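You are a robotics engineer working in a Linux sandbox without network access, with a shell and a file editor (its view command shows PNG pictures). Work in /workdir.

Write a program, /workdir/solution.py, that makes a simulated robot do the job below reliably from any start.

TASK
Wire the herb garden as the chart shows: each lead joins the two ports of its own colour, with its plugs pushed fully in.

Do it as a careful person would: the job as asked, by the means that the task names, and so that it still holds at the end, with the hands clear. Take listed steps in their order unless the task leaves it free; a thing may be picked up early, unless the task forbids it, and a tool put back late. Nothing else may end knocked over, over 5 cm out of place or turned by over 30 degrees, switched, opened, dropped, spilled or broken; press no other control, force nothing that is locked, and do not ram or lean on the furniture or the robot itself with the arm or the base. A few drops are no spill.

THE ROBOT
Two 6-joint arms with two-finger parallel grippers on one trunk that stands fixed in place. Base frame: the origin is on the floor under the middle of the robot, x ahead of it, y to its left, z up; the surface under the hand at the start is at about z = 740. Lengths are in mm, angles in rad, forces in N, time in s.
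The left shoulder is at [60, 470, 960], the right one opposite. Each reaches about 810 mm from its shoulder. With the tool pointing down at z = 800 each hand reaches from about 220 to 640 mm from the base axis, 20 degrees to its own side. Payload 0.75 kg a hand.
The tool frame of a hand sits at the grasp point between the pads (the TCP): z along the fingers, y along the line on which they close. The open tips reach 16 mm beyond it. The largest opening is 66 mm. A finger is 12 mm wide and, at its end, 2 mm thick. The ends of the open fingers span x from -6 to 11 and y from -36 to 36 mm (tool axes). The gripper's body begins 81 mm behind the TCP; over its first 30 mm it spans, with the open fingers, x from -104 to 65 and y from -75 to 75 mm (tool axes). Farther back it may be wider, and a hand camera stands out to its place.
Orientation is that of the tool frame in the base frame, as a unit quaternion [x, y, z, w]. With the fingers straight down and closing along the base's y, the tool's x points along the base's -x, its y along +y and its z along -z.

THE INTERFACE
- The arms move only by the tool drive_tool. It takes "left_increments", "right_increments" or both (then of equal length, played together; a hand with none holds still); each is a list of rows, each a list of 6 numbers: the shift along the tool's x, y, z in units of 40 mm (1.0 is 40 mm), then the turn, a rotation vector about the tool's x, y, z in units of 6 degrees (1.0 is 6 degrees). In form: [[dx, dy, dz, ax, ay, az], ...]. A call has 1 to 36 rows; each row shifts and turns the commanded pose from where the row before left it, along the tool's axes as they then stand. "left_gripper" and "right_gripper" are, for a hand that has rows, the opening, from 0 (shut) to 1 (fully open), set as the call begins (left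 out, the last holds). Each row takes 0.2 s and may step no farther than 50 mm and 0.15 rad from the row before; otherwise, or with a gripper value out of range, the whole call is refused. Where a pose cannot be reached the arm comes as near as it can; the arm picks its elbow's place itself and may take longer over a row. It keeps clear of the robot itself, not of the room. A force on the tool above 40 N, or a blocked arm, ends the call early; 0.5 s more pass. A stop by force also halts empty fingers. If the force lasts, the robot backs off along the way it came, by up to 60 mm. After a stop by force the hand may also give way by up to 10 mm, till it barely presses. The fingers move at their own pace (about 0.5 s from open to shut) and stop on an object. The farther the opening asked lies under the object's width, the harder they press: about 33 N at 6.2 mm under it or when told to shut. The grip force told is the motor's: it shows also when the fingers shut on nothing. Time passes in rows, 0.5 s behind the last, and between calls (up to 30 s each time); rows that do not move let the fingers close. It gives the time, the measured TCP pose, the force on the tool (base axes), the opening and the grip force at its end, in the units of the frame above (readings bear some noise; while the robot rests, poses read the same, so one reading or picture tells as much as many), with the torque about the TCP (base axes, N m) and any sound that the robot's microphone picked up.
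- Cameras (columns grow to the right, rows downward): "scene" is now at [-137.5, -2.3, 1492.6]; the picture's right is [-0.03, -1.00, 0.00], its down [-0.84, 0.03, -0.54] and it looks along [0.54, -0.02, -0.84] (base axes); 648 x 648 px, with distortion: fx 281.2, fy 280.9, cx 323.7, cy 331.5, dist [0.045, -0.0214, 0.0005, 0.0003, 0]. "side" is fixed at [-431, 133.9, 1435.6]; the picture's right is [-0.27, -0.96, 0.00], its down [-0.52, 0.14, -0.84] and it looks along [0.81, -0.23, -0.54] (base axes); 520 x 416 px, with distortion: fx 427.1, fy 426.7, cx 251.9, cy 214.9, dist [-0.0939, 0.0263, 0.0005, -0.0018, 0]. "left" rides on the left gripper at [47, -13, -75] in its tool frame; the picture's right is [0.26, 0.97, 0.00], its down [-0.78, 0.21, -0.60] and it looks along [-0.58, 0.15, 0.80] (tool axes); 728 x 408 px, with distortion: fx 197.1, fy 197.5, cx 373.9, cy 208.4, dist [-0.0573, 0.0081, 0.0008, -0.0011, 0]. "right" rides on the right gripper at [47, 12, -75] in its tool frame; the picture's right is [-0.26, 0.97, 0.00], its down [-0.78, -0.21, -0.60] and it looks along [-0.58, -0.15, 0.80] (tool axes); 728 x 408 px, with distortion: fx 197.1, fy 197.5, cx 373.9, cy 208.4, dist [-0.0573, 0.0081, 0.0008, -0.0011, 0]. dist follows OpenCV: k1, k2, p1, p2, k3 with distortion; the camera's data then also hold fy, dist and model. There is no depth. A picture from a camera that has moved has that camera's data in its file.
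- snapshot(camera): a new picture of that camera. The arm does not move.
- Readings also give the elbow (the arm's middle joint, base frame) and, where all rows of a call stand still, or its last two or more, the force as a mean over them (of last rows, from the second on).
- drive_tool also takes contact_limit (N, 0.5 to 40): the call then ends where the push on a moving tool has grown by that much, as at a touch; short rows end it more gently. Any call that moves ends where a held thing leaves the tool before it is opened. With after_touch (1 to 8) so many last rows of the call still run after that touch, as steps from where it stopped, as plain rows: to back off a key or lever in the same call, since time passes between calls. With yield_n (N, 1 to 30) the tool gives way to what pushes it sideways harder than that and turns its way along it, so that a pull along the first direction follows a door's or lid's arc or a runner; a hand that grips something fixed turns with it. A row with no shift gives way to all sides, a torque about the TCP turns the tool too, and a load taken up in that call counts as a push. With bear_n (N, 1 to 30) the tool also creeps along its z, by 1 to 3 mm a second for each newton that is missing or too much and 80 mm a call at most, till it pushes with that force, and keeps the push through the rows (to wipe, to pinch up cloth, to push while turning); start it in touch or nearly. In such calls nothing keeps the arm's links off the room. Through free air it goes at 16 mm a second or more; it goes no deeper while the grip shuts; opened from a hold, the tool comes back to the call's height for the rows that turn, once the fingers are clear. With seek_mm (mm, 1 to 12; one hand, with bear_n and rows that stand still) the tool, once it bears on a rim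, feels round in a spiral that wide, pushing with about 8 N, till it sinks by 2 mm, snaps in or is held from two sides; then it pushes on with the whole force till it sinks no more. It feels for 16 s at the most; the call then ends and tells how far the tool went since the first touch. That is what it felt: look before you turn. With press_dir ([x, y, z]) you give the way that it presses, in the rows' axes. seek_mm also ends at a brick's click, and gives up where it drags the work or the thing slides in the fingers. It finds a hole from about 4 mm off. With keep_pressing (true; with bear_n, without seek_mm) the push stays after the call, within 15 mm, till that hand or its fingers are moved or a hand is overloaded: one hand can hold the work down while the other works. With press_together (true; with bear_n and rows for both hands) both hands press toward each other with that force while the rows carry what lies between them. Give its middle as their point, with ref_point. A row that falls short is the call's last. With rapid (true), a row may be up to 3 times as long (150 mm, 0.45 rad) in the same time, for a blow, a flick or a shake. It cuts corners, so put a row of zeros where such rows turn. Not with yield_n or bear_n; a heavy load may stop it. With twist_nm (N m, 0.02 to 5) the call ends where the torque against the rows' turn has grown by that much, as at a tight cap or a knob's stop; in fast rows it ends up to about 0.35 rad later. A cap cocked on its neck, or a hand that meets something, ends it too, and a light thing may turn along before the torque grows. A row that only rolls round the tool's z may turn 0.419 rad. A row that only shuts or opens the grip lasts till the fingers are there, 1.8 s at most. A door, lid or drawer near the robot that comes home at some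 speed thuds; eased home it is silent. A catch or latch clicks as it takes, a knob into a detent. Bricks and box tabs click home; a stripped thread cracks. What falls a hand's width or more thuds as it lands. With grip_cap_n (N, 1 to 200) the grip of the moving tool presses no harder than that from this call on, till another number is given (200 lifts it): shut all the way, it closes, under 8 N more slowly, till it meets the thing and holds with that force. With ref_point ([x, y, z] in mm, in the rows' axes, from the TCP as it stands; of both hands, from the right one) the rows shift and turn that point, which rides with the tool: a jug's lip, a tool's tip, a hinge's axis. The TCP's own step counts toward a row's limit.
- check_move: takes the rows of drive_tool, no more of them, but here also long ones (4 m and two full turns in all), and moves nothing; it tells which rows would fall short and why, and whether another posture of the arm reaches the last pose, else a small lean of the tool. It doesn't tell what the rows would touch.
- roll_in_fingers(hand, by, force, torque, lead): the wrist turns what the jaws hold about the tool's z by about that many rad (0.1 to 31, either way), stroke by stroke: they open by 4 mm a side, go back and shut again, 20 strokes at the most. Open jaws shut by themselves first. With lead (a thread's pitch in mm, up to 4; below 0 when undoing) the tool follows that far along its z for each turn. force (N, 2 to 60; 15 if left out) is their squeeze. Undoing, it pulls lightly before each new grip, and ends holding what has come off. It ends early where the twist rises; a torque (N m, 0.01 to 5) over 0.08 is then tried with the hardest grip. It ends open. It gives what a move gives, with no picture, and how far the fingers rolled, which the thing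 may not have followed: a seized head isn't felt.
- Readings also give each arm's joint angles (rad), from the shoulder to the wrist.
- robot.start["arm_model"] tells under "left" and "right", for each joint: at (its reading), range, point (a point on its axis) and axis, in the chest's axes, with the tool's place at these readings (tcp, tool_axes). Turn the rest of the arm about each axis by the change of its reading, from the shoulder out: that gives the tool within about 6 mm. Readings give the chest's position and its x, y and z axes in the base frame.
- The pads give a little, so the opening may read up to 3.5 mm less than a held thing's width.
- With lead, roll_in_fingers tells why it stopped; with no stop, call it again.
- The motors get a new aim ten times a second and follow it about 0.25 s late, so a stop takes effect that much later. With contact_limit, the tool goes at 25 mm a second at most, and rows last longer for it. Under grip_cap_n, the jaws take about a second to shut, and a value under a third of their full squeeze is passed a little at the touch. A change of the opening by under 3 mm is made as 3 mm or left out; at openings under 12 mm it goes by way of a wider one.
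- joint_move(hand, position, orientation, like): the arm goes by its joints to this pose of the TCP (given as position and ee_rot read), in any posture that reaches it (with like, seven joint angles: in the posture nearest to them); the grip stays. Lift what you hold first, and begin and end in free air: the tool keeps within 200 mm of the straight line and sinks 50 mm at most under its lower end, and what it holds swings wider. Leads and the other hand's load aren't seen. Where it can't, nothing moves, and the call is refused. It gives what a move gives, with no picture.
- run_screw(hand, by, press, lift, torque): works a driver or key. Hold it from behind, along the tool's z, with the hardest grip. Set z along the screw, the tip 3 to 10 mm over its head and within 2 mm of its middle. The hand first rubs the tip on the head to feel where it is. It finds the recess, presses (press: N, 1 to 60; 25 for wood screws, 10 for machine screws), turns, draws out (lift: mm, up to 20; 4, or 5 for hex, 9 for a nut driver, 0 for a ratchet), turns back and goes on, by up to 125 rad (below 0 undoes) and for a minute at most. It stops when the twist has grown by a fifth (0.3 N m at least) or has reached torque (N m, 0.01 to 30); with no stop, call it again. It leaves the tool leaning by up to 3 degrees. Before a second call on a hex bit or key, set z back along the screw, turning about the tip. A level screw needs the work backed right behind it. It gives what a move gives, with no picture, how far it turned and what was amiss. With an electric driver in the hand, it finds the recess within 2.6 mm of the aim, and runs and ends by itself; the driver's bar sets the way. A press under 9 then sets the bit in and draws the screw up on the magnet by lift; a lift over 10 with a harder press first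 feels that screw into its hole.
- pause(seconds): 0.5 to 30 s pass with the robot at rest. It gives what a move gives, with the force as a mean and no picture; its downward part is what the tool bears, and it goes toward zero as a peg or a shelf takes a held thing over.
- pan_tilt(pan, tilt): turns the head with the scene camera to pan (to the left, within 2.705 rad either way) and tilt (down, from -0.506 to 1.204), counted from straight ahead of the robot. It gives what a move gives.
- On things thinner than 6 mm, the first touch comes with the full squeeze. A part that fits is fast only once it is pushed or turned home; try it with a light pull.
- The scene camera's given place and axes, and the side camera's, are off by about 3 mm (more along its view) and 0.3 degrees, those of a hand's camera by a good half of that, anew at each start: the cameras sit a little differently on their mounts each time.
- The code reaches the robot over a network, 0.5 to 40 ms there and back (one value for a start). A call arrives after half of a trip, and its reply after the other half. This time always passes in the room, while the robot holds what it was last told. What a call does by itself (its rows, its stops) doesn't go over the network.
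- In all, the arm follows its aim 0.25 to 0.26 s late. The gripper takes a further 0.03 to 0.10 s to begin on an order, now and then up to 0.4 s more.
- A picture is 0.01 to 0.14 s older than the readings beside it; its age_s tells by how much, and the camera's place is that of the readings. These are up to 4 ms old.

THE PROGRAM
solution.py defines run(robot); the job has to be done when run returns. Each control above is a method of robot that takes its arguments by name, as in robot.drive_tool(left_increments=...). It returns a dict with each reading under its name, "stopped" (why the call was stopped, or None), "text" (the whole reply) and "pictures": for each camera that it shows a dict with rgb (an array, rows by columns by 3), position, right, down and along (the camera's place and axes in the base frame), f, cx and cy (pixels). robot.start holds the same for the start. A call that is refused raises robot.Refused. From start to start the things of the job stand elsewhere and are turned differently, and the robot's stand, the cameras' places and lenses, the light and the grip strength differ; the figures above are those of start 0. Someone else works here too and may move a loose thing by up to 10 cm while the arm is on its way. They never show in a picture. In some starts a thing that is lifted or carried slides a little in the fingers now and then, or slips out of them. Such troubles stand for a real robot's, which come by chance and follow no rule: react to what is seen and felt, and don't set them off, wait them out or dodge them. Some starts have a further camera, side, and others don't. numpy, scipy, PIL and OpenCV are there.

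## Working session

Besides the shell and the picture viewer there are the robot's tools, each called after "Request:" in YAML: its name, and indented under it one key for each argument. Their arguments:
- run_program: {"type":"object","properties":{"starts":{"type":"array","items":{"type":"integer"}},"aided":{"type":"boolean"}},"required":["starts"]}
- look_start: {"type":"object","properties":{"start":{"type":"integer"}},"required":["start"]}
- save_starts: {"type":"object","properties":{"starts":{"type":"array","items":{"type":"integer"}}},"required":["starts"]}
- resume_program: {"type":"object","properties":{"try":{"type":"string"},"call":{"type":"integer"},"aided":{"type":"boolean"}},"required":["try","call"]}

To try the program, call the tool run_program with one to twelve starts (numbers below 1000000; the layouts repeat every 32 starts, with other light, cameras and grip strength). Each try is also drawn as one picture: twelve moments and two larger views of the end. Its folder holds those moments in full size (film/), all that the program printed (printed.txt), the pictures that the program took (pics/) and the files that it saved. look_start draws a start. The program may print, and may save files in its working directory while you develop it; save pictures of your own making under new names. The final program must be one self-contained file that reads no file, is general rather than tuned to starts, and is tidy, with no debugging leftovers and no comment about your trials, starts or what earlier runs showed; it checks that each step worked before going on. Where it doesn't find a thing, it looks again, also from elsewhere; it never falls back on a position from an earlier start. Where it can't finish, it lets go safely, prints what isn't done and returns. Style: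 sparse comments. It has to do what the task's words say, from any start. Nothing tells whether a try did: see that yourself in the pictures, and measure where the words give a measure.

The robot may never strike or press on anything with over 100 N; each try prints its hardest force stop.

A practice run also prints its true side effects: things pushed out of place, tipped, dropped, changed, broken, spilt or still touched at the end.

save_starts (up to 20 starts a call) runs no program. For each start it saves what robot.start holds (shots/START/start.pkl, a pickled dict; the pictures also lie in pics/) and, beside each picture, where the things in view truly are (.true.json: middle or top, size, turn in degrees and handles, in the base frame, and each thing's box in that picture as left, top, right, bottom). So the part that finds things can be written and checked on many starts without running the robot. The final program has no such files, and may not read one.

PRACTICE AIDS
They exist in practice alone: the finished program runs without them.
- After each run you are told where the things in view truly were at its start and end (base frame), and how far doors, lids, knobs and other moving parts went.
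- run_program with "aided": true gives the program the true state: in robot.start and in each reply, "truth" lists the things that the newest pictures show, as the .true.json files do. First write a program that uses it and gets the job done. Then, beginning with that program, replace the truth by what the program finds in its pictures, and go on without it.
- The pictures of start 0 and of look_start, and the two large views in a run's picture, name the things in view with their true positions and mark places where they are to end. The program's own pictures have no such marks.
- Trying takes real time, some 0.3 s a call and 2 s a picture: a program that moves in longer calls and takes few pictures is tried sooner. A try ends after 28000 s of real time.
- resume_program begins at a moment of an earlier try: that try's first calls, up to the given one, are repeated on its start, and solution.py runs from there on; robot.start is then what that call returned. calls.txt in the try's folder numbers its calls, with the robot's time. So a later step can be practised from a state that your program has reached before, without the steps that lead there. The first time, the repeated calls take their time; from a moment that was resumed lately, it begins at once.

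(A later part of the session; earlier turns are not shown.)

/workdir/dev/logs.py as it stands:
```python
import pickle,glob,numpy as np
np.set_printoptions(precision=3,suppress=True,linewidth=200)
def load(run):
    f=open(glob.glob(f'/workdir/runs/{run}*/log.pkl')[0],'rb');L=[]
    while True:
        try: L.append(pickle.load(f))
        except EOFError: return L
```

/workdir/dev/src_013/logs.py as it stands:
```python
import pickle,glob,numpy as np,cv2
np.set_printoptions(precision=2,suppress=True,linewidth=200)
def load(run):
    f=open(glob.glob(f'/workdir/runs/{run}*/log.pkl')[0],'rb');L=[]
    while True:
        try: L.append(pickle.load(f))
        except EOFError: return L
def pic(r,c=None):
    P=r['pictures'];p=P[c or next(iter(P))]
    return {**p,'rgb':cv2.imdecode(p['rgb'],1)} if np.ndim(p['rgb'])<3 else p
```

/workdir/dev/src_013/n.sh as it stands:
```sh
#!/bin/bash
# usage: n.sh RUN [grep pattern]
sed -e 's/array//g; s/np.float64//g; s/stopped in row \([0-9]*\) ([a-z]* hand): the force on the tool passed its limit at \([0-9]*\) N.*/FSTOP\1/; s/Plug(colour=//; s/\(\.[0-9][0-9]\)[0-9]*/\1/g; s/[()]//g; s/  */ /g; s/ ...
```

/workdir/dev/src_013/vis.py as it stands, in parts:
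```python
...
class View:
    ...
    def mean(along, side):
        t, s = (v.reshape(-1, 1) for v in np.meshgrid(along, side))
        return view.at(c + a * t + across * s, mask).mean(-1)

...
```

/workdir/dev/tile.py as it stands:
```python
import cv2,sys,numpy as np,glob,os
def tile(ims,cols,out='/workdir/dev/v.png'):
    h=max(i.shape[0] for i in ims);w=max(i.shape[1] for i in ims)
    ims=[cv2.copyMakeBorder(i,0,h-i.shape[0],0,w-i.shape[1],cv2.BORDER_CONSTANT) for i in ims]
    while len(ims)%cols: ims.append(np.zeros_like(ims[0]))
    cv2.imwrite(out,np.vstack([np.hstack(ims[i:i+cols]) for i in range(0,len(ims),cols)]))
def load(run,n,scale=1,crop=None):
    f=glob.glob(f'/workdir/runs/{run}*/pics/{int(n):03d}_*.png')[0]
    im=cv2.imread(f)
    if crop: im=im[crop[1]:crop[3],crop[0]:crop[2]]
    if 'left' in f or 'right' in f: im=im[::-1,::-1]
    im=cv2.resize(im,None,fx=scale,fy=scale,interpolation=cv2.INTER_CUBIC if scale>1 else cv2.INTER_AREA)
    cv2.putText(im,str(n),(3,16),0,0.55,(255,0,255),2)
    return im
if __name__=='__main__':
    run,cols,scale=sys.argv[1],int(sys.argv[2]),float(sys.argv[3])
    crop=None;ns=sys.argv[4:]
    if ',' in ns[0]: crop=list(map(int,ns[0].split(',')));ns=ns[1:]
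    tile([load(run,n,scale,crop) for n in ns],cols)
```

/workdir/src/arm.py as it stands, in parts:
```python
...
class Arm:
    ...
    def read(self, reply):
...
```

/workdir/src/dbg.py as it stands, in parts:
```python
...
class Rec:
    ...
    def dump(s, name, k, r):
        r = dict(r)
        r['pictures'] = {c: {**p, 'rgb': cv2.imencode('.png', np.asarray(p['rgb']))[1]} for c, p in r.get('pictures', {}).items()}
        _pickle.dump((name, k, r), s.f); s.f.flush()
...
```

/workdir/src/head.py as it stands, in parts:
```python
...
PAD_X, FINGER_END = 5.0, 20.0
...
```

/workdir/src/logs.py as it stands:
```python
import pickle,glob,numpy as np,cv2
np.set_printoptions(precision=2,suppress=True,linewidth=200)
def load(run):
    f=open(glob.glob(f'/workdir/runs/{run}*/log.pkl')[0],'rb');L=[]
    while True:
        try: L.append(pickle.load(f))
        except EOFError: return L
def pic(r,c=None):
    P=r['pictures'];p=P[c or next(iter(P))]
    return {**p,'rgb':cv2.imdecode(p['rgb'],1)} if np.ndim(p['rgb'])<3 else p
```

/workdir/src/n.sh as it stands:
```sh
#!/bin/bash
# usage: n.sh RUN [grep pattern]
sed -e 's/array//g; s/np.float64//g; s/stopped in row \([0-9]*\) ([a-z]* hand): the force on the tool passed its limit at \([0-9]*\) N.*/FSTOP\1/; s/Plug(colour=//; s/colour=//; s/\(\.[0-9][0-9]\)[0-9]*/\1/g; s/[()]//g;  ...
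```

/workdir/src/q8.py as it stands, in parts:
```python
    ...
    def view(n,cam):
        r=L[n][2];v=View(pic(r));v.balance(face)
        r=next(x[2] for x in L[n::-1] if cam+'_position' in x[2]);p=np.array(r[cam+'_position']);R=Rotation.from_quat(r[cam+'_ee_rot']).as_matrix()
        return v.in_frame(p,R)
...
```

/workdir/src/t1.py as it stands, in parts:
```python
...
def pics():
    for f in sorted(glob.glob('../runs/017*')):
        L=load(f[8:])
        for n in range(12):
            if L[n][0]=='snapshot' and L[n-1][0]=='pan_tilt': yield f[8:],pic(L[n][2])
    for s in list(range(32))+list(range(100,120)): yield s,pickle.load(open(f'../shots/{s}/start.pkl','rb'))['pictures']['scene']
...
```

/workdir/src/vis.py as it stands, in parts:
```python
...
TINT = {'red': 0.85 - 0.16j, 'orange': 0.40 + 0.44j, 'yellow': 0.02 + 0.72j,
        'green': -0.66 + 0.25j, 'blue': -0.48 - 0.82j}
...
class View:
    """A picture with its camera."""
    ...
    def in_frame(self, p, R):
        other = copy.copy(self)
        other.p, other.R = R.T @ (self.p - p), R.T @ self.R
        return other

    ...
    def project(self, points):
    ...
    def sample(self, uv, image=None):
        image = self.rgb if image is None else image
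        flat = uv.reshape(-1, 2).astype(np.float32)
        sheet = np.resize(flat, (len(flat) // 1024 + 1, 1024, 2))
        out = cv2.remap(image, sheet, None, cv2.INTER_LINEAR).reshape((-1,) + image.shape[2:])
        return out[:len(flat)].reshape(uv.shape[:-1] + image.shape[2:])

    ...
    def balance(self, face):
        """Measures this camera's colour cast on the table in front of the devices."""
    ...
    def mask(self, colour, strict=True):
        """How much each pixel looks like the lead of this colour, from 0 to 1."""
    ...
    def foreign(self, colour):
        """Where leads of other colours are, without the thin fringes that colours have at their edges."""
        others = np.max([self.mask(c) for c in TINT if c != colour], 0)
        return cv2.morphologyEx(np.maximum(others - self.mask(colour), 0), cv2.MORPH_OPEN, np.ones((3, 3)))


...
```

```bash
cd /workdir; sed -n 300,526p solution.py
```

```text
            + 0.3 * seen([-20, -26, -34], [0]).mean(both) - 0.4 * seen([-28, -36], [-7, 7]).mean(both)
            - 0.5 * seen([21, 27, 34], [-8, -4, 0, 4, 8]).max(-1).mean(-1))


def apart(found):
    """The best of each group of finds that lie close together, best first."""
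    kept = []
    for find in sorted(found, key=lambda f: -f[0]):
        if all(norm(find[1] - other[1]) > 25 for other in kept):
            kept.append(find)
    return kept


def find_lying(view, mask, xs, ys, z, expected=0.0, trust=0.0):
    """Plugs that lie in this area, as (score, body centre, yaw), best first."""
    def best(c, span, yaws):
        g = np.linspace(-span, span, 7)
        centres = c + grid(g[:, None], g, 0).reshape(-1, 1, 3)
        score = plug_score(view, mask, centres, heading(yaws)) + trust * (np.cos(yaws - expected) - 1)
        i, j = np.unravel_index(score.argmax(), score.shape)
        return score[i, j], centres[i, 0], yaws[j]

    places = grid(xs[:, None], ys, z)
    blobs = ndimage.gaussian_filter(view.at(places, mask), 5 / (xs[1] - xs[0]))
    found = []
    while len(found) < 14 and blobs.max() > 0.15:
        c = places[np.unravel_index(blobs.argmax(), blobs.shape)]
        blobs[norm(places - c, axis=-1) < 18] = 0
        _, c, yaw = best(c, 9, np.arange(24) * np.pi / 12)
        found += [best(c, 4.5, yaw + flip + np.linspace(-0.24, 0.24, 7)) for flip in (0, np.pi)]
    return apart(found)


def likeness(view, centre, yaw):
    """More for a find with a grey pin, less for one that changes hue from side to side, as where two leads touch."""
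    def tints(along, side):
        points = centre + along[:, None, None] * heading(yaw) + side[:, None] * heading(yaw + np.pi / 2)
        return tint(view.at(points)) - view.wood

    grey = tints(np.arange(22, 41, 6), np.arange(-6, 6.1, 1.5)) / -WOOD
    pin = (np.clip(grey.real, 0, 1) * (abs(grey - 0.8) < 1)).max(1).mean()
    left, right = tints(np.arange(-9, 10, 3), np.array([-4, 4])).mean(0)
    return 0.75 * min(pin, 0.2) - 0.5 * min(abs(np.angle(left * right.conj())), 0.5)


def outline(eye, c, a, n=16):
    """The silhouette of a plug's body seen from eye, as four runs of points."""
    t = (eye - c) @ a
    out = eye - c - t * a
    e = unit(out)
    f = np.cross(a, e)
    graze = np.arccos(min(BODY_R / norm(out), 0.999))
    u = (np.arange(n) + 0.5) / n
    near, far = graze * (2 * u - 1), -graze - u * (2 * np.pi - 2 * graze)
    runs = [(-graze + 0 * u, 2 * u - 1), (far if t > BODY_HALF else near, 1 + 0 * u),
            (graze + 0 * u, 1 - 2 * u), ((far if t < -BODY_HALF else near)[::-1], -1 + 0 * u)]
    return np.array([c + np.outer(along, a) * BODY_HALF
                     + BODY_R * (np.outer(np.cos(angle), e) + np.outer(np.sin(angle), f))
                     for angle, along in runs])


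def contour(view, c, a):
    """The silhouette's points, their pixels and the outward normals there."""
    points = outline(view.p, c, a)
    uv = view.project(points)
    normals = unit(np.gradient(uv, axis=1)[..., ::-1] * [1, -1]).reshape(-1, 2)
    uv = uv.reshape(-1, 2)
    return points.reshape(-1, 3), uv, normals * np.sign(((uv - uv.mean(0)) * normals).sum(1))[:, None]


def find_edges(view, mask, uv, normals, reach):
    """Where the mask ends along each normal, and how sharply."""
    t = np.arange(-reach - 3, reach + 3.01, 0.25)
    lines = uv[:, None] + normals[:, None] * t[:, None]
    total = np.cumsum(view.sample(lines, mask), 1)
    drop = (2 * total[:, 12:-12] - total[:, :-24] - total[:, 24:]) / 12
    rows, j = np.arange(len(uv)), (drop - 0.02 * abs(t[12:-12])).argmax(1)
    rgb = view.sample(lines)[rows[:, None], j[:, None] + 12 + np.arange(-10, 11)]
    rgb = rgb - rgb[:, -1:]
    share = np.clip((rgb * rgb[:, :1]).sum(-1) / ((rgb[:, :1] ** 2).sum(-1) + 1e-6), 0, 1)
    return uv + normals * (t[j + 12] + (share.sum(1) - 10.5) * 0.25)[:, None], drop[rows, j]


def fit_body(view, colour, shape, spread, visible=None, reaches=(6, 4, 2, 2), wary=True):
    """Fits shape(x) -> (centre, axis) to the body's edges; gives these and the share that fits.

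    If wary, edges next to other leads are left out.
    """
    x, mask = np.zeros(len(spread)), view.mask(colour)
    hidden = cv2.dilate(view.foreign(colour), np.ones((5, 5))) * wary
    for reach in reaches:
        c, a = shape(x)
        points, uv, normals = contour(view, c, a)
        edges, sharp = find_edges(view, mask, uv, normals, reach)
        good = (sharp > 0.4) & (view.sample(edges, hidden) < 0.6)
        if visible:
            good &= visible(points - c, a)
        if good.sum() < 14:
            return None

        def misfit(v):
            model = view.project(outline(view.p, *shape(v))).reshape(-1, 2)
            off = ((model - edges) * normals).sum(1)[good]
            return np.r_[off / (1 + (off / 0.6) ** 2) ** 0.25, v / spread]

        fit = least_squares(misfit, x)
        x = fit.x
    return *shape(x), (abs(fit.fun[:good.sum()]) < 0.57).sum() / len(good)


def fit_lying(view, colour, centre, yaw):
    """Body centre and axis of a plug that lies about here, or None."""
    def shape(x):
        return centre + x[:3], unit(heading(yaw + x[3] / 30) + Z * x[4] / 30)

    for wary in (True, False):
        fit = fit_body(view, colour, shape, np.array([99, 99, 4, 99, 6]), wary=wary)
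        if fit and fit[2] > 0.33:
            return fit[:2]
    return None


def held_axis(pitch):
    return np.stack([-np.cos(pitch), 0 * pitch, np.sin(pitch)], -1)


def find_pitch(view, rear, expected):
    """Turns a held plug round its rear end till its front rim, and then its pin's end, lie on edges."""
    logs = np.log(cv2.GaussianBlur(view.rgb, (0, 0), 0.6) + 10)
    features = 3 * logs - 2 * logs.mean(-1, keepdims=True)
    angle = np.linspace(-1.2, 1.2, 11)[:, None]

    def edge(uv):
        normals = 1.25 * unit(np.gradient(uv, axis=0)[:, ::-1] * [1, -1])
        step = view.sample(uv + normals, features) - view.sample(uv - normals, features)
        return np.tanh(2 * norm(step, axis=-1)).mean()

    def scores(pitch):
        a = held_axis(pitch)
        c = rear + BODY_HALF * a
        up = unit(np.cross(a, np.cross(view.p - c, a)))
        arc = np.cos(angle) * up + np.sin(angle) * np.cross(a, up)
        rim, end, inner = (view.project(c + along * a + r * arc) for along, r in
                           ((BODY_HALF, BODY_R), (TIP, 2.2), (TIP, 1.3)))
        way = unit(view.project(c[None] + TIP * a)[0] - view.project(c[None])[0])
        showing = np.clip(((end[5] - rim[5]) @ way - 1) / 3, 0, 1)
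        return edge(rim), showing * (edge(end) - 0.3 * edge(inner + 3 * way) - 0.3)

    pitches = expected + np.radians(np.arange(-24, 24.1, 0.5))
    rim, pin = np.array([scores(pitch) for pitch in pitches]).T
    off = np.degrees(pitches - expected)
    off -= off[(rim - 0.1 * np.log1p((off / 5) ** 2)).argmax()]
    return pitches[(rim + pin - 0.15 * np.log1p((off / 2) ** 2) - 9 * (abs(off) > 4.1)).argmax()]


def fit_held(view, colour, centre, pitch):
    """The plug between the fingers, in tool axes: body centre and pitch; or None."""
    g = np.arange(-12, 12.1, 1.5)
    centres = centre + grid(g[:, None, None], np.arange(-2, 2.1, 1)[:, None], g).reshape(-1, 1, 3)
    pitches = pitch + np.radians(np.arange(-24, 25, 6))
    score = plug_score(view, view.mask(colour) + view.foreign(colour) / 2, centres, held_axis(pitches))
    score -= 0.012 * norm(centres - centre, axis=-1) + 0.6 * abs(pitches - pitch)
    i, j = np.unravel_index(score.argmax(), score.shape)

    def shape(x):
        return centres[i, 0] + x[:3], held_axis(pitches[j] + x[3] / 30)

    def visible(points, a):
        along, side = points @ a, points[:, 1] * np.sign(view.p[1])
        return ~((side > 2) & (along > -11)) & ~((along < -13) & (abs(side) < 4.5))

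    fit = fit_body(view, colour, shape, np.array([8, 2, 4, 2]), visible)
    if fit is None or fit[2] < 0.22 or (abs(fit[0] - [2, 0, 14]) > [19, 6, 15]).any():
        return None
    rear = fit[0] - BODY_HALF * fit[1]
    pitch = find_pitch(view, rear, pitch)
    return rear + BODY_HALF * held_axis(pitch), pitch


def leads_at_fingers(view, colour):
    """For each other colour, the pixels round the fingertips that show its lead; the view is in tool axes."""
    g = np.arange(-34, 34.1, 1.0)
    uv = view.project(np.array([[PAD_X, 0, FINGER_END - 3]])) + np.stack(np.meshgrid(g, g), -1)
    near = (np.hypot(g, g[:, None]) < 34) & (view.sample(uv, view.foreign(colour)) > 0.3)
    return np.array([near & (view.sample(uv, view.mask(c)) > 0.3) for c in TINT if c != colour])


def find_arch(view, colour, mouth):
    """The middle of a ring of which only the upper half shows, or None."""
    angle, score = np.linspace(-0.2, np.pi + 0.2, 30), hue_score(view.rgb, colour)
    arch, upward = grid(0, np.cos(angle), np.sin(angle)), unit(np.cross(mouth - view.p, Y))
    for span in (12, 1.2):
        g = np.linspace(-span, span, 25)[:, None]
        mouths = (mouth + g * Y + g[:, None] * upward).reshape(-1, 1, 3)
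        match = sum(weight * view.at(mouths + arch * (RING_R + r), score).mean(1)
                    for r, weight in ((-2.5, -0.5), (-0.9, 0.5), (0.9, 0.5), (2.5, -0.5)))
        mouth = mouths[match.argmax(), 0]
    return mouth if match.max() > 0.06 else None


def fit_seated(view, colour, mouth):
    """The gap between the face and the body of a plug in this port, or None if there is none."""
    mask, ray = view.mask(colour) + view.foreign(colour) / 2, unit(mouth - view.p)

    def placed(gap, yaw, pitch, farther=0.0, y=0.0):
        a = unit(np.array([1, yaw / 30, pitch / 30]))
        return mouth + farther * ray + y * Y - (BODY_HALF + gap) * a, a

    def contrast(guess):
        _, uv, normals = contour(view, *placed(*guess))
        return (view.sample(uv - 1.5 * normals, mask) - view.sample(uv + 1.5 * normals, mask)).mean()

    guess = max(itertools.product(np.arange(0, 27, 1.5), (0, -2, 2, -4, 4), (0, -2, 2)), key=contrast)
    fit = fit_body(view, colour, lambda x: placed(*(np.r_[guess, 0, 0] + x)), np.array([10, 5, 1.5, 3, 0.7]),
                   reaches=(2, 1.5, 1.5))
    if contrast(guess) < 0.3 or fit is None or fit[2] < 0.3:
        return None
    across = np.cross(ray, Y)
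    return (mouth - fit[0]) @ across / (fit[1] @ across) - BODY_HALF

# ---------------------------------------------------------------- arms

JOINT_LOW = np.array([-2.9, -1.7, 0.45, -2.9, -1.7, -2.9])
JOINT_HIGH = np.array([2.9, 1.19, 3.0, 2.9, 2.1, 2.9])
COMPLIANCE = np.array([5.2, 3.6, 3.0, 10, 5, 10]) * 1e-6  # rad per N mm
FULL_OPENING = 66.0
```

```bash
cd /workdir/src; W=170 ./n.sh 029_start263 'PLUG|MOVE|DRAW|FAIL|orange \[|laid|RESULT|SEARCH|pic .*scene' | cut -c1-170 | head -80
```

```text
 pic 6 scene
 pic 35 scene
 orange [1.27, [347., 261.], 90, 1.03, [364.5, -353. ], 270, 0.24, [341. , 180.5], 255] [346, 266, 747, 92, 360, -364, 747, 87]
DRAW 'orange' [364.5 -353. 747. ] 270 right [15. 0. 0.] [378. -772. 747.] t 44.10
 laid [0.6 -1.5 -4.3] 12.60
 pic 75 scene
 orange [0.97, [366.5, -163.5], 90, 0.66, [379.5, -770.5], 99] [364, -152, 747, 94, 378, -783, 747, 88]
DRAW 'red' [455. 233.5 747. ] 90 left [0. -18. 0.] [408. 442. 747.] t 88.80
 laid [2.7 0.4 -1. ] 12.60
 pic 115 scene
 orange [0.95, [366.5, -163.5], 90, 0.67, [379.5, -770.5], 99, 0.07, [398., -56.], 105] [364, -152, 747, 94, 378, -783, 747, 88]
DRAW 'blue' [348.5 -451.5 747. ] 279 right [15. 0. 0.] [348. -720. 747.] t 134.40
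 laid [1.6 -1.6 -4. ] 12.60
 pic 151 scene
 orange [0.7, [379.5, -770.5], 99, 0.43, [366.5, -163.5], 90, 0.25, [395., -56.], 110] [364, -152, 747, 104, 378, -783, 747, 87]
DRAW 'yellow' [419. 11.5 747. ] 80 left [0. 0. 0.] [354. 358. 747.] t 173.50
 laid [3.1 -0.5 -1.9] 12.60
 pic 187 scene
 orange [0.7, [379.5, -770.5], 99, 0.61, [368.5, -162.5], 85, 0.5, [364., 11.], 115] [360, -151, 747, 96, 378, -783, 747, 87]
DRAW 'green' [377. -240.5 747. ] 270 right [15. 0. 0.] [378. -628. 747.] t 214.50
 laid [2.9 -2.2 -3.7] 12.60
 pic 228 scene
 orange [0.73, [361.5, -556.5], 105, 0.46, [361.5, 1. ], 120, 0.35, [380. , -30.5], 295] [356, -541, 747, 101, 367, -876, 426, 85]
DRAW 'orange' [361.5 -556.5 747. ] 285 right [15. 0. 0.] [318. -772. 747.] t 261.30
 FAIL orange turned
 pic 235 scene
 orange [0.75, [361.5, -556.5], 105, 0.47, [361.5, 1. ], 120, 0.35, [380. , -30.5], 295] [356, -541, 747, 101, 367, -876, 426, 85]
PLUG 'yellow' [375. -44. 747.] 289 right [25. 8. 18.] [508. -66. 782.] t 272.70
 RESULT yellow 1.64 True [501, -66, 782, 89, 90] t 341.80
 pic 289 scene
 orange [0.74, [361.5, -556.5], 105, 0.36, [349.5, 52. ], 130, 0.31, [373., 28.], 315] [356, -541, 747, 101, 367, -876, 426, 85]
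PLUG 'green' [399. -251.5 747. ] 85 right [30. 0. 0.] [508. -234. 782.] t 349.00
 RESULT green 0.54 True [501, -234, 782, 87, 91] t 428.10
 pic 343 scene
 orange [0.72, [357.5, -554. ], 96, 0.36, [349.5, 52. ], 130, 0.3, [373., 28.], 315] [353, -540, 747, 98, 368, -878, 427, 88]
PLUG 'red' [410.5 -50. 747. ] 300 right [30. 8. 0.] [508. -104. 782.] t 435.80
 RESULT red 0.66 True [501, -108, 782, 94, 91] t 530.90
 pic 423 scene
 orange [0.71, [357.5, -554. ], 96, 0.3, [327.5, 118.5], 85, 0.29, [327., 69.], 275] [353, -540, 747, 98, 368, -878, 427, 88]
PLUG 'blue' [349. -167.5 747. ] 109 right [30. 0. 0.] [508. -150. 782.] t 537.40
 RESULT blue 0.39 True [501, -150, 782, 93, 90] t 613.70
 pic 476 scene
 orange [0.73, [357.5, -554. ], 96, 0.3, [327.5, 118. ], 85, 0.29, [327., 69.], 275] [353, -540, 747, 98, 368, -878, 427, 88]
PLUG 'green' [373. -533.5 747. ] 280 right [30. 0. -6.] [508. -338. 782.] t 621.30
 RESULT green 0.92 True [501, -340, 782, 66, 91] t 688.90
 pic 531 scene
 orange [0.68, [355., -554.], 105, 0.32, [327., 69.], 275, 0.31, [327.5, 119.5], 85] [353, -540, 747, 98, 368, -878, 427, 88]
PLUG 'orange' [327. 69. 747.] 454 right [30. 0. 0.] [508. -188. 782.] t 695.80
 FAIL orange unseen
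 pic 544 scene
 orange [0.67, [355., -554.], 105, 0.3, [327.5, 118. ], 85, 0.15, [327., 69.], 275] [353, -540, 747, 98, 368, -878, 427, 88]
PLUG 'yellow' [321. 199.5 747. ] 85 left [30. 0. -12.] [508. 68. 782.] t 719.20
 RESULT yellow 2.62 True [501, 65, 782, 90, 90] t 796.50
 pic 603 scene
 orange [0.63, [356.5, -558.5], 290, 0.3, [329.5, -21. ], 285] [353, -540, 747, 98, 368, -878, 427, 88]
PLUG 'orange' [329.5 -21. 747. ] 465 right [30. 0. 0.] [508. -188. 782.] t 804.30
 FAIL orange unseen
 pic 616 scene
 orange [0.61, [356.5, -558.5], 290, 0.16, [329.5, -21. ], 285] [353, -540, 747, 98, 368, -878, 427, 88]
MOVE 'orange' [329.5 -21. 747. ] 465 right [15. 0. 0.] None t 828.60
 FAIL orange unseen
 pic 623 scene
 orange [0.62, [356.5, -558.5], 290, 0.42, [320. , 2.5], 114] [353, -540, 747, 98, 368, -878, 427, 88]
PLUG 'orange' [320. 2.5 747. ] 114 right [30. 0. 0.] [508. -188. 782.] t 840.00
 FAIL orange unseen
 pic 636 scene
 orange [0.62, [356.5, -558.5], 290, 0.25, [320. , 2.5], 114] [353, -540, 747, 98, 368, -878, 427, 88]
MOVE 'orange' [320. 2.5 747. ] 114 right [15. 0. 0.] None t 864.70
 FAIL orange unseen
 pic 643 scene
 orange [0.66, [355. , -552.5], 105] [353, -540, 747, 98, 368, -878, 427, 88]
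PLUG 'orange' [355. -552.5 747. ] 99 right [30. 0. 0.] [508. -188. 782.] t 876.50
 RESULT orange 0.92 True [501, -192, 782, 90, 90] t 960.70
 pic 700 scene
 orange [0.73, [367. , -725.5], 110] [501, -192, 782, 0, 367, -740, 747, 97]
PLUG 'blue' [344.5 -623.5 747. ] 285 right [30. 0. -12.] [508. -430. 782.] t 968.50
 FAIL blue tangled
 laid [4.1 0.2 -1.8] 12.90
 pic 744 scene
 orange [0.88, [422.5, -705. ], 285] [501, -192, 782, 0, 423, -713, 747, 106]
```

View /workdir/runs/029_start263/film.png

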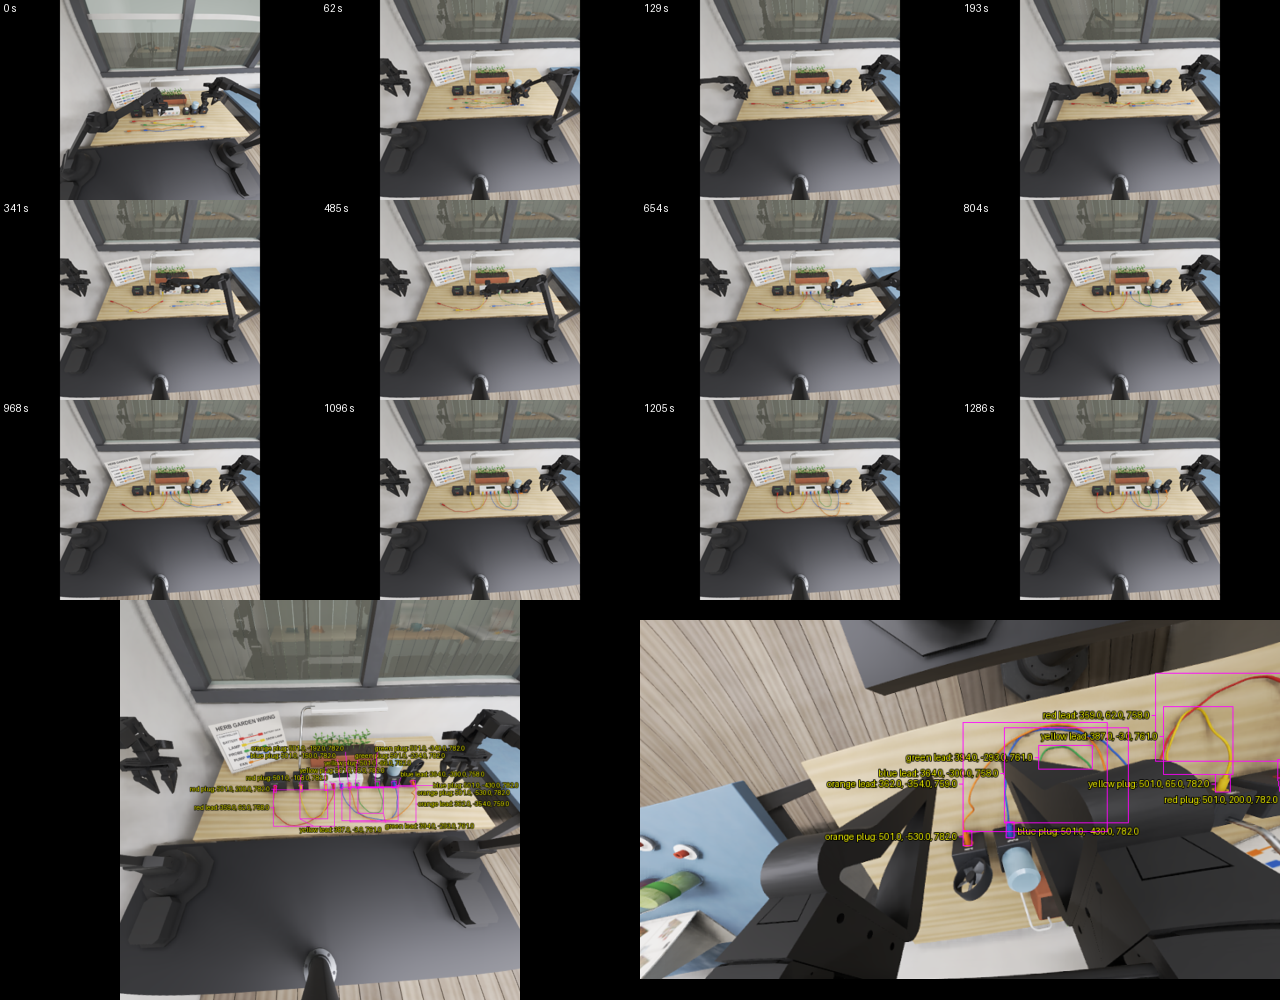

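```bash
cd /workdir/src; awk '/t 214.50/,/t 261.30/' /workdir/runs/029_start263/notes.txt | grep -v -E "track|down" | cut -c1-170 | head -40; cat v2.py
```

```text
DRAW colour='green' [ 377.  -240.5  747. ] (270) right [15.  0.  0.] [ 378. -628.  747.] t 214.50
      pic 190 right
      lying fit True (array([ 376.1, -248.7,  745.2]), array([ 0. , -1. , -0.1]), np.float64(0.46875))
      lying 1.30 [ 376.5 -251.5  747. ] 270.00 (array([ 376.1, -248.7,  745.2]), array([ 0. , -1. , -0.1]))
      pic 192 right
      lying fit True (array([ 375.3, -247.4,  743.9]), array([-0.1, -1. , -0.1]), np.float64(0.515625))
      lying 1.30 [ 375.1 -251.2  745.2] 270.00 (array([ 375.3, -247.4,  743.9]), array([-0.1, -1. , -0.1]))
      pic 194 right
      lying fit True (array([ 374.3, -247.2,  742.8]), array([-0.1, -1. , -0.1]), np.float64(0.40625))
      lying 1.30 [ 373.8 -250.4  743.9] 270.00 (array([ 374.3, -247.2,  742.8]), array([-0.1, -1. , -0.1]))
      fingers blocked 61.48 at 0 nudge [ 4.  -0.2  0. ] covered 59.00 dip 5.40
      touch [-0.1  0.7 -0.2] [ 4.8  3.6 -5.2]
      shut 12.90 [ 5.1 -2.6 14.1]
      pic 210 right
      leads 27
      laid [ 2.9 -2.2 -3.7] 12.60
      pic 228 scene
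   red [(1.12, array([414.5, 466.5]), 99), (0.78, array([387.5, -28. ]), 305)] [(412, 469, 747, 97), (392, -39, 747, 126)]
   orange [(0.73, array([ 361.5, -556.5]), 105), (0.46, array([361.5,   1. ]), 120), (0.35, array([380. , -30.5]), 295)] [(356, -541, 747, 101), (367, -876, 426, 85)]
   yellow [(1.28, array([349., 363.]), 85), (1.07, array([375., -44.]), 290), (0.48, array([345.5, 337.5]), 255)] [(349, 366, 747, 87), (376, -57, 747, 104)]
   green [(0.9, array([ 399. , -248.5]), 90), (0.84, array([ 386.5, -633.5]), 275)] [(398, -238, 747, 82), (381, -638, 747, 92)]
   blue [(0.67, array([ 351., -717.]), 105), (0.66, array([ 349. , -167.5]), 290)] [(346, -155, 747, 93), (349, -728, 747, 89)]
   options [(14, 'orange', -556, 'D'), (316, 'yellow', -44, 'P'), (316, 'green', -248, 'P'), (354, 'red', -28, 'P'), (400, 'blue', -168, 'P'), (560, 'orange', 1, 'P')]
DRAW colour='orange' [ 361.5 -556.5  747. ] (285) right [15.  0.  0.] [ 318. -772.  747.] t 261.30
# usage: v2.py cols scale x0,y0,x1,y1 RUN:n,n ...
import sys;sys.path.append('/workdir/dev')
from logs import *
from tile import tile
cols,scale,crop=int(sys.argv[1]),float(sys.argv[2]),list(map(int,sys.argv[3].split(',')));ims=[]
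for a in sys.argv[4:]:
    run,ns=a.split(':');L=load(run)
    for n in ns.split(','):
        name,k,r=L[int(n)];im=np.ascontiguousarray(pic(r)['rgb'][...,::-1])
        if k.get('camera') in('left','right'): im=im[::-1,::-1]
        im=im[crop[1]:crop[3],crop[0]:crop[2]]
        im=cv2.resize(np.ascontiguousarray(im),None,fx=scale,fy=scale,interpolation=cv2.INTER_CUBIC if scale>1 else cv2.INTER_AREA)
        cv2.putText(im,run[-2:]+':'+n,(3,16),0,0.55,(255,0,255),2);ims.append(im)
tile(ims,cols)
```

```bash
cd /workdir/src; python3 v2.py 2 2.5 230,60,490,260 029_start263:190,192,194,210
```

```text
(no output)
```

View /workdir/dev/v.png

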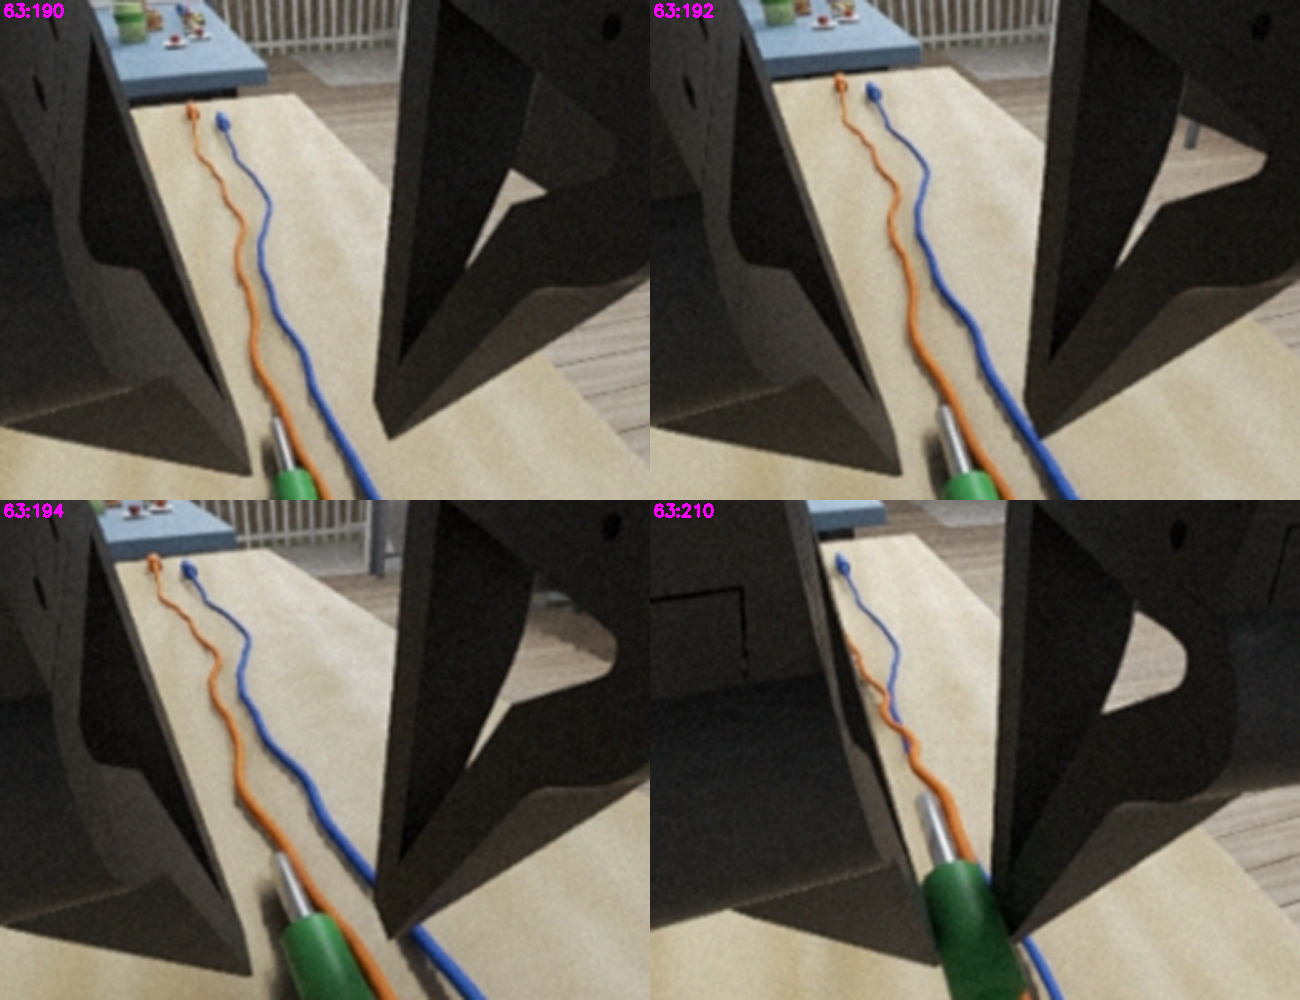

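```bash
cd /workdir/src; cat env.py; cat /workdir/dev/logs.py | head -20; grep -l leads_at_fingers *.py; cat q20.py | head -30
```

```text
import sys
sys.path.insert(0,'/workdir/src')
from logs import *
VERB=[False]
def note(*a):
    if VERB[0]: print(*a)
for _f in ('head.py','vis.py','arm.py','plan.py'):
    try: exec(open('/workdir/src/'+_f).read())
    except FileNotFoundError: pass
import pickle,glob,numpy as np
np.set_printoptions(precision=3,suppress=True,linewidth=200)
def load(run):
    f=open(glob.glob(f'/workdir/runs/{run}*/log.pkl')[0],'rb');L=[]
    while True:
        try: L.append(pickle.load(f))
        except EOFError: return L
job.py
job_024.py
job_025.py
job_027.py
job_028.py
q8.py
vis.py
vis_024.py
vis_025.py
vis_027.py
vis_028.py
from env import *
import pickle
np.set_printoptions(precision=1,suppress=True)
C=pickle.load(open('/workdir/dev/ports.pkl','rb'))
cnt=[]
def note(*a):
    if a[0].strip()=='ring': cnt.append(a[2])
rows=[]
for c in C:
    pics=c['pics'] if not c['off'].any() else c['pics'][:1]
    if c['run']=='026_start231' and not c['off'].any() and c['pics'][0][0]>830: continue
    for n,p in pics:
        v=View(pic({'pictures':{'a':p}}))
        r=search_ring(v,c['place'],c['colour'],52)
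        if r is None: print('nosearch',c['run'],c['colour'],n); continue
        res=[]
        for s in (1,1.12,0.9):
            cnt.clear(); f=fit_ring(v,v.p+s*(r-v.p),c['colour']); res.append((f,cnt[0] if cnt else 0))
        f=next((f for f,_ in res if f is not None),None)
        rows.append([x[1] for x in res]+[np.nan if f is None else norm(r-v.p)/norm(f-v.p)])
        if res[0][0] is None: print(c['run'],c['colour'],n,[x[1] for x in res],rows[-1][-1])
rows=np.array(rows,float)
print(np.nanpercentile(rows,[0,2,10,50,90,100],axis=0).round(2).tolist())
```

```bash
cd /workdir/src; cat > r1.py <<'E'
from env import *
L=load('029_start263')
for n in (194,210):
    for t in L[n][2]['truth']:
        if 'lead' in t['name']: print(n,{k:v for k,v in t.items() if k!='box'})
E
python3 r1.py; ls /workdir/runs | cut -c1-3 | uniq -c | tail -12; du -sh /workdir/runs; df -h /workdir | tail -1; nproc
```

```text
194 {'name': 'red lead', 'centre': [337.0, 207.0, 745.0], 'corners': [[418.0, 437.0, 747.0], [309.0, 46.0, 750.0], [375.0, -9.0, 750.0], [418.0, 437.0, 747.0]], 'top_z': 753.0}
194 {'name': 'yellow lead', 'centre': [354.0, 156.0, 744.0], 'corners': [[352.0, 335.0, 749.0], [352.0, 335.0, 749.0], [369.0, -24.0, 747.0], [369.0, -24.0, 747.0]], 'top_z': 751.0}
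194 {'name': 'green lead', 'centre': [393.0, -54.0, 744.0], 'corners': [[407.0, 112.0, 747.0], [374.0, -220.0, 747.0], [374.0, -220.0, 747.0], [407.0, 112.0, 747.0]], 'top_z': 749.0}
194 {'name': 'blue lead', 'centre': [349.0, -441.0, 743.0], 'corners': [[347.0, -187.0, 747.0], [347.0, -187.0, 747.0], [349.0, -696.0, 747.0], [349.0, -696.0, 747.0]], 'top_z': 748.0}
194 {'name': 'orange lead', 'centre': [371.0, -467.0, 743.0], 'corners': [[363.0, -183.0, 747.0], [363.0, -183.0, 747.0], [378.0, -751.0, 747.0], [378.0, -751.0, 747.0]], 'top_z': 748.0}
210 {'name': 'red lead', 'centre': [338.0, 207.0, 744.0], 'corners': [[416.0, 437.0, 747.0], [308.0, 51.0, 744.0], [377.0, -9.0, 748.0], [416.0, 437.0, 747.0]], 'top_z': 749.0}
210 {'name': 'yellow lead', 'centre': [354.0, 156.0, 744.0], 'corners': [[352.0, 335.0, 748.0], [352.0, 335.0, 748.0], [375.0, -23.0, 747.0], [375.0, -23.0, 747.0]], 'top_z': 750.0}
210 {'name': 'green lead', 'centre': [399.0, -25.0, 761.0], 'corners': [[410.0, 137.0, 747.0], [382.0, -174.0, 817.0], [382.0, -174.0, 817.0], [410.0, 137.0, 747.0]], 'top_z': 818.0}
210 {'name': 'blue lead', 'centre': [349.0, -441.0, 743.0], 'corners': [[347.0, -187.0, 747.0], [347.0, -187.0, 747.0], [349.0, -696.0, 747.0], [349.0, -696.0, 747.0]], 'top_z': 748.0}
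210 {'name': 'orange lead', 'centre': [370.0, -415.0, 767.0], 'corners': [[371.0, -146.0, 783.0], [371.0, -146.0, 783.0], [375.0, -696.0, 747.0], [375.0, -696.0, 747.0]], 'top_z': 812.0}
      8 017
      4 019
      6 020
      6 021
      4 022
      8 023
     12 024
     10 025
     12 026
     12 027
     12 028
     12 029
15G	/workdir/runs
/dev/vda        252G   19G   63G  23% /
2
```

```bash
cd /workdir/src; cat > r2.py <<'E'
from env import *
import re,os
D=[]
for d in sorted(glob.glob('/workdir/runs/02[4-9]_*')):
    run=os.path.basename(d); lines=open(d+'/notes.txt').read().split('\n'); items=[]; colour=None; pics=[]
    for i,l in enumerate(lines):
        m=re.match(r"(PLUG|MOVE|DRAW) colour='(\w+)'",l)
        if m: colour=m[2]; kind=m[1]
        m=re.match(r"\s+pic (\d+) (left|right)",l)
        if m: pics.append((int(m[1]),m[2]))
        m=re.match(r"\s+leads (\d+)",l)
        if m: items.append(dict(run=run,colour=colour,kind=kind,n=pics[-1][0],n0=pics[-2][0],hand=pics[-1][1],leads=int(m[1])))
        m=re.match(r"\s+staying (\d+)",l)
        if m: items[-1].update(n2=pics[-1][0],staying=int(m[1]))
    L=load(run)
    for it in items:
        h=it['hand']
        for key in ('n','n2'):
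            if key in it:
                r=L[it[key]][2]
                it['pic'+key]=r['pictures'][h]; 
                k=it[key]
                while h+'_position' not in L[k][2]: k-=1
                r2=L[k][2]
                it['pose'+key]=np.array(r2[h+'_position']),np.array(r2[h+'_ee_rot'])
                it['top'+key]={t['name'].split()[0]:t['top_z'] for t in r['truth'] if t['name'].endswith('lead')}
        it['top0']={t['name'].split()[0]:t['top_z'] for t in L[it['n0']][2]['truth'] if t['name'].endswith('lead')}
        it['face']=None
    D+=items
pickle.dump(D,open('/workdir/dev/tangle.pkl','wb')); print(len(D))
E
time python3 r2.py; cat /workdir/dev/tile.py | head; grep -n "def pic" -A5 /workdir/dev/logs.py
```

```text
1197
import cv2,sys,numpy as np,glob,os
def tile(ims,cols,out='/workdir/dev/v.png'):
    h=max(i.shape[0] for i in ims);w=max(i.shape[1] for i in ims)
    ims=[cv2.copyMakeBorder(i,0,h-i.shape[0],0,w-i.shape[1],cv2.BORDER_CONSTANT) for i in ims]
    while len(ims)%cols: ims.append(np.zeros_like(ims[0]))
    cv2.imwrite(out,np.vstack([np.hstack(ims[i:i+cols]) for i in range(0,len(ims),cols)]))
def load(run,n,scale=1,crop=None):
    f=glob.glob(f'/workdir/runs/{run}*/pics/{int(n):03d}_*.png')[0]
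    im=cv2.imread(f)
    if crop: im=im[crop[1]:crop[3],crop[0]:crop[2]]
real	0m20.477s
user	0m15.381s
sys	0m3.524s
```

```bash
cd /workdir/src; cat > r3.py <<'E'
from env import *
D=pickle.load(open('/workdir/dev/tangle.pkl','rb'))
def view_of(it,key):
    v=View(pic({'pictures':{'a':it['pic'+key]}})); v.balance(500)
    p,q=it['pose'+key]
    return v.in_frame(p,Rotation.from_quat(q).as_matrix()),p
def lf(view,colour,R):
    g=np.arange(-R,R+.1,1.0)
    uv=view.project(np.array([[PAD_X,0,FINGER_END-3]]))+np.stack(np.meshgrid(g,g),-1)
    near=(np.hypot(g,g[:,None])<R)&(view.sample(uv,view.foreign(colour))>0.3)
    return np.array([near&(view.sample(uv,view.mask(c))>0.3) for c in TINT if c!=colour])
out=[]
for it in D:
    v,p=view_of(it,'n'); c=it['colour']
    own=it['topn'].get(c,p[2]-10)
    lifted=[(k,round(z-own),round(z-it['top0'].get(k,z))) for k,z in it['topn'].items() if k!=c and z-it['top0'].get(k,z)>12]
    a={R:lf(v,c,R) for R in (34,45,55,65)}
    row=dict(run=it['run'],n=it['n'],n2=it.get('n2'),kind=it['kind'],colour=c,lifted=lifted,leads=[int(x.sum()) for x in a.values()],logged=(it['leads'],it.get('staying')))
    if 'n2' in it:
        v2,_=view_of(it,'n2'); row['stay']=[int((a[R]&lf(v2,c,R)).sum()) for R in a]
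    out.append(row)
pickle.dump(out,open('/workdir/dev/tangle2.pkl','wb'))
E
time python3 r3.py; cat > r4.py <<'E'
import pickle,numpy as np
O=pickle.load(open('/workdir/dev/tangle2.pkl','rb'))
high=lambda r:any(l[1]>-22 for l in r['lifted'])
print('lifted high',sum(map(high,O)),'of',len(O))
for r in O:
    if high(r): print(r['run'],r['n'],r['kind'],r['colour'],r['lifted'],r['leads'],r['logged'],r.get('stay'))
N=[r for r in O if not high(r)]
print('share with >=40', (np.array([r['leads'] for r in N])>=40).mean(0))
S=np.array([r['stay'] for r in N if 'stay' in r]); print(len(S), [(t,(S>t).sum(0).tolist()) for t in (20,40,60,80,120)])
E
python3 r4.py
```

```text
lifted high 55 of 1197
024_start203 330 PLUG yellow [('red', 9, 41)] [726, 852, 1015, 1135] (706, 487) [479, 482, 482, 482]
024_start203 473 DRAW yellow [('red', -4, 29)] [121, 223, 323, 432] (121, 98) [98, 182, 263, 351]
024_start203 612 PLUG yellow [('red', 3, 33)] [508, 806, 1052, 1290] (508, 418) [418, 681, 908, 1133]
024_start213 380 PLUG green [('blue', 7, 45)] [558, 666, 766, 895] (554, 431) [434, 501, 556, 606]
024_start213 486 PLUG orange [('blue', -4, 34)] [0, 42, 96, 145] (0, None) None
024_start213 543 PLUG red [('blue', 8, 36)] [141, 196, 266, 353] (133, 30) [26, 48, 94, 125]
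024_start215 414 PLUG orange [('red', -4, 62)] [100, 499, 821, 1164] (100, 73) [73, 408, 728, 1068]
025_start214 200 DRAW green [('blue', -20, 47)] [112, 385, 579, 765] (102, 0) [0, 0, 0, 0]
025_start214 243 PLUG green [('blue', -18, 52)] [87, 364, 464, 528] (88, 0) [0, 0, 0, 0]
025_start219 403 PLUG yellow [('red', 7, 32)] [517, 737, 835, 935] (515, 269) [271, 345, 416, 485]
025_start219 455 PLUG yellow [('red', 5, 34)] [545, 654, 760, 870] (539, 483) [487, 589, 688, 792]
025_start221 173 DRAW yellow [('red', 8, 74)] [704, 911, 1061, 1172] (699, 544) [548, 708, 826, 908]
025_start221 216 DRAW green [('yellow', 4, 65)] [486, 984, 1291, 1554] (455, 405) [426, 675, 842, 938]
025_start222 160 DRAW yellow [('green', -16, 44)] [0, 0, 16, 83] (0, None) None
025_start223 169 DRAW green [('yellow', -14, 55)] [0, 0, 38, 89] (0, None) None
026_start226 520 PLUG green [('blue', -6, 25)] [48, 177, 317, 454] (49, 35) [35, 91, 141, 183]
026_start230 357 PLUG yellow [('red', 9, 45)] [743, 1059, 1181, 1324] (739, 245) [238, 347, 436, 521]
026_start230 665 PLUG green [('blue', -6, 26)] [60, 144, 226, 434] (69, 50) [49, 124, 183, 233]
026_start231 460 PLUG red [('yellow', -12, 17)] [0, 0, 13, 159] (0, None) None
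026_start231 630 PLUG yellow [('red', -20, 16)] [0, 0, 32, 381] (0, None) None
026_start233 597 PLUG blue [('orange', -8, 69)] [268, 398, 533, 672] (265, 239) [238, 350, 450, 547]
026_start234 404 PLUG yellow [('red', 8, 72)] [657, 857, 960, 1072] (661, 477) [467, 576, 637, 687]
026_start234 522 PLUG yellow [('red', 8, 72)] [630, 868, 1002, 1137] (633, 536) [531, 700, 797, 895]
026_start234 573 PLUG yellow [('red', 8, 70)] [707, 957, 1191, 1346] (706, 387) [384, 446, 516, 544]
027_start231 346 PLUG green [('orange', -5, 63)] [319, 547, 699, 1061] (307, 172) [176, 275, 366, 458]
027_start231 394 PLUG green [('orange', -5, 63)] [366, 474, 574, 769] (355, 257) [261, 350, 430, 506]
027_start231 441 PLUG green [('orange', -5, 67)] [489, 932, 1181, 1285] (487, 201) [203, 494, 697, 792]
027_start241 589 PLUG yellow [('red', -21, 15)] [0, 0, 8, 46] (0, None) None
028_start246 205 DRAW green [('blue', -14, 53)] [174, 423, 608, 793] (156, 0) [0, 0, 0, 0]
028_start247 725 PLUG green [('orange', -5, 31)] [29, 113, 311, 654] (30, None) None
028_start248 347 PLUG yellow [('red', -1, 64)] [183, 282, 424, 518] (177, 147) [151, 236, 321, 411]
028_start249 169 DRAW yellow [('red', 9, 74)] [676, 902, 1085, 1269] (676, 471) [471, 582, 680, 757]
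028_start249 213 DRAW yellow [('red', 9, 71)] [645, 930, 1163, 1344] (645, 547) [550, 696, 760, 807]
028_start249 257 DRAW yellow [('red', 11, 75)] [672, 864, 1026, 1181] (674, 575) [576, 749, 876, 977]
028_start251 365 MOVE green [('blue', -6, 62)] [80, 260, 431, 517] (84, 11) [11, 67, 119, 170]
028_start251 411 PLUG green [('blue', -6, 63)] [88, 178, 261, 368] (89, 85) [85, 165, 236, 304]
028_start251 456 PLUG green [('blue', -1, 66)] [178, 393, 486, 577] (178, 68) [66, 126, 197, 264]
028_start251 502 PLUG green [('blue', -8, 60)] [159, 411, 599, 711] (159, 82) [80, 153, 212, 263]
028_start253 177 DRAW yellow [('red', -4, 58)] [156, 313, 528, 693] (164, 20) [14, 117, 233, 338]
028_start254 163 DRAW yellow [('green', -16, 48)] [0, 0, 0, 0] (0, None) None
028_start254 860 PLUG green [('blue', -7, 19)] [40, 115, 188, 268] (46, 27) [22, 55, 71, 72]
029_start254 162 DRAW yellow [('green', -17, 47)] [0, 0, 0, 0] (0, None) None
029_start254 705 PLUG green [('blue', -6, 22)] [46, 119, 191, 357] (52, 41) [34, 86, 126, 151]
029_start262 408 PLUG yellow [('red', 8, 46)] [724, 910, 1043, 1226] (724, 424) [423, 423, 423, 423]
029_start262 459 PLUG yellow [('red', 8, 39)] [545, 682, 951, 1100] (543, 2) [2, 2, 34, 37]
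029_start262 621 PLUG green [('blue', -7, 25)] [33, 110, 185, 343] (34, None) None
029_start262 890 PLUG blue [('orange', 8, 39)] [77, 127, 127, 147] (72, 29) [32, 50, 50, 50]
029_start263 210 DRAW green [('orange', -6, 64)] [5, 207, 406, 602] (27, None) None
029_start263 260 PLUG yellow [('red', -11, 51)] [0, 0, 24, 74] (0, None) None
029_start263 371 PLUG red [('yellow', -14, 15)] [0, 0, 220, 462] (0, None) None
029_start263 725 PLUG blue [('orange', -4, 29)] [88, 182, 276, 378] (95, 88) [83, 171, 258, 350]
029_start263 769 PLUG blue [('orange', -6, 29)] [96, 197, 293, 397] (94, 40) [41, 105, 168, 245]
029_start264 343 MOVE red [('blue', 5, 64)] [19, 396, 538, 803] (19, None) None
029_start264 384 PLUG green [('blue', -13, 48)] [52, 167, 349, 574] (52, 0) [0, 0, 0, 0]
029_start264 442 PLUG red [('blue', 3, 61)] [474, 698, 946, 1144] (474, 375) [375, 493, 582, 661]
share with >=40 [0.21366025 0.42469352 0.53502627 0.63922942]
244 [(20, [7, 11, 20, 24]), (40, [1, 5, 10, 14]), (60, [0, 2, 7, 9]), (80, [0, 0, 3, 5]), (120, [0, 0, 0, 3])]
real	0m52.094s
user	0m49.223s
sys	0m1.532s
```

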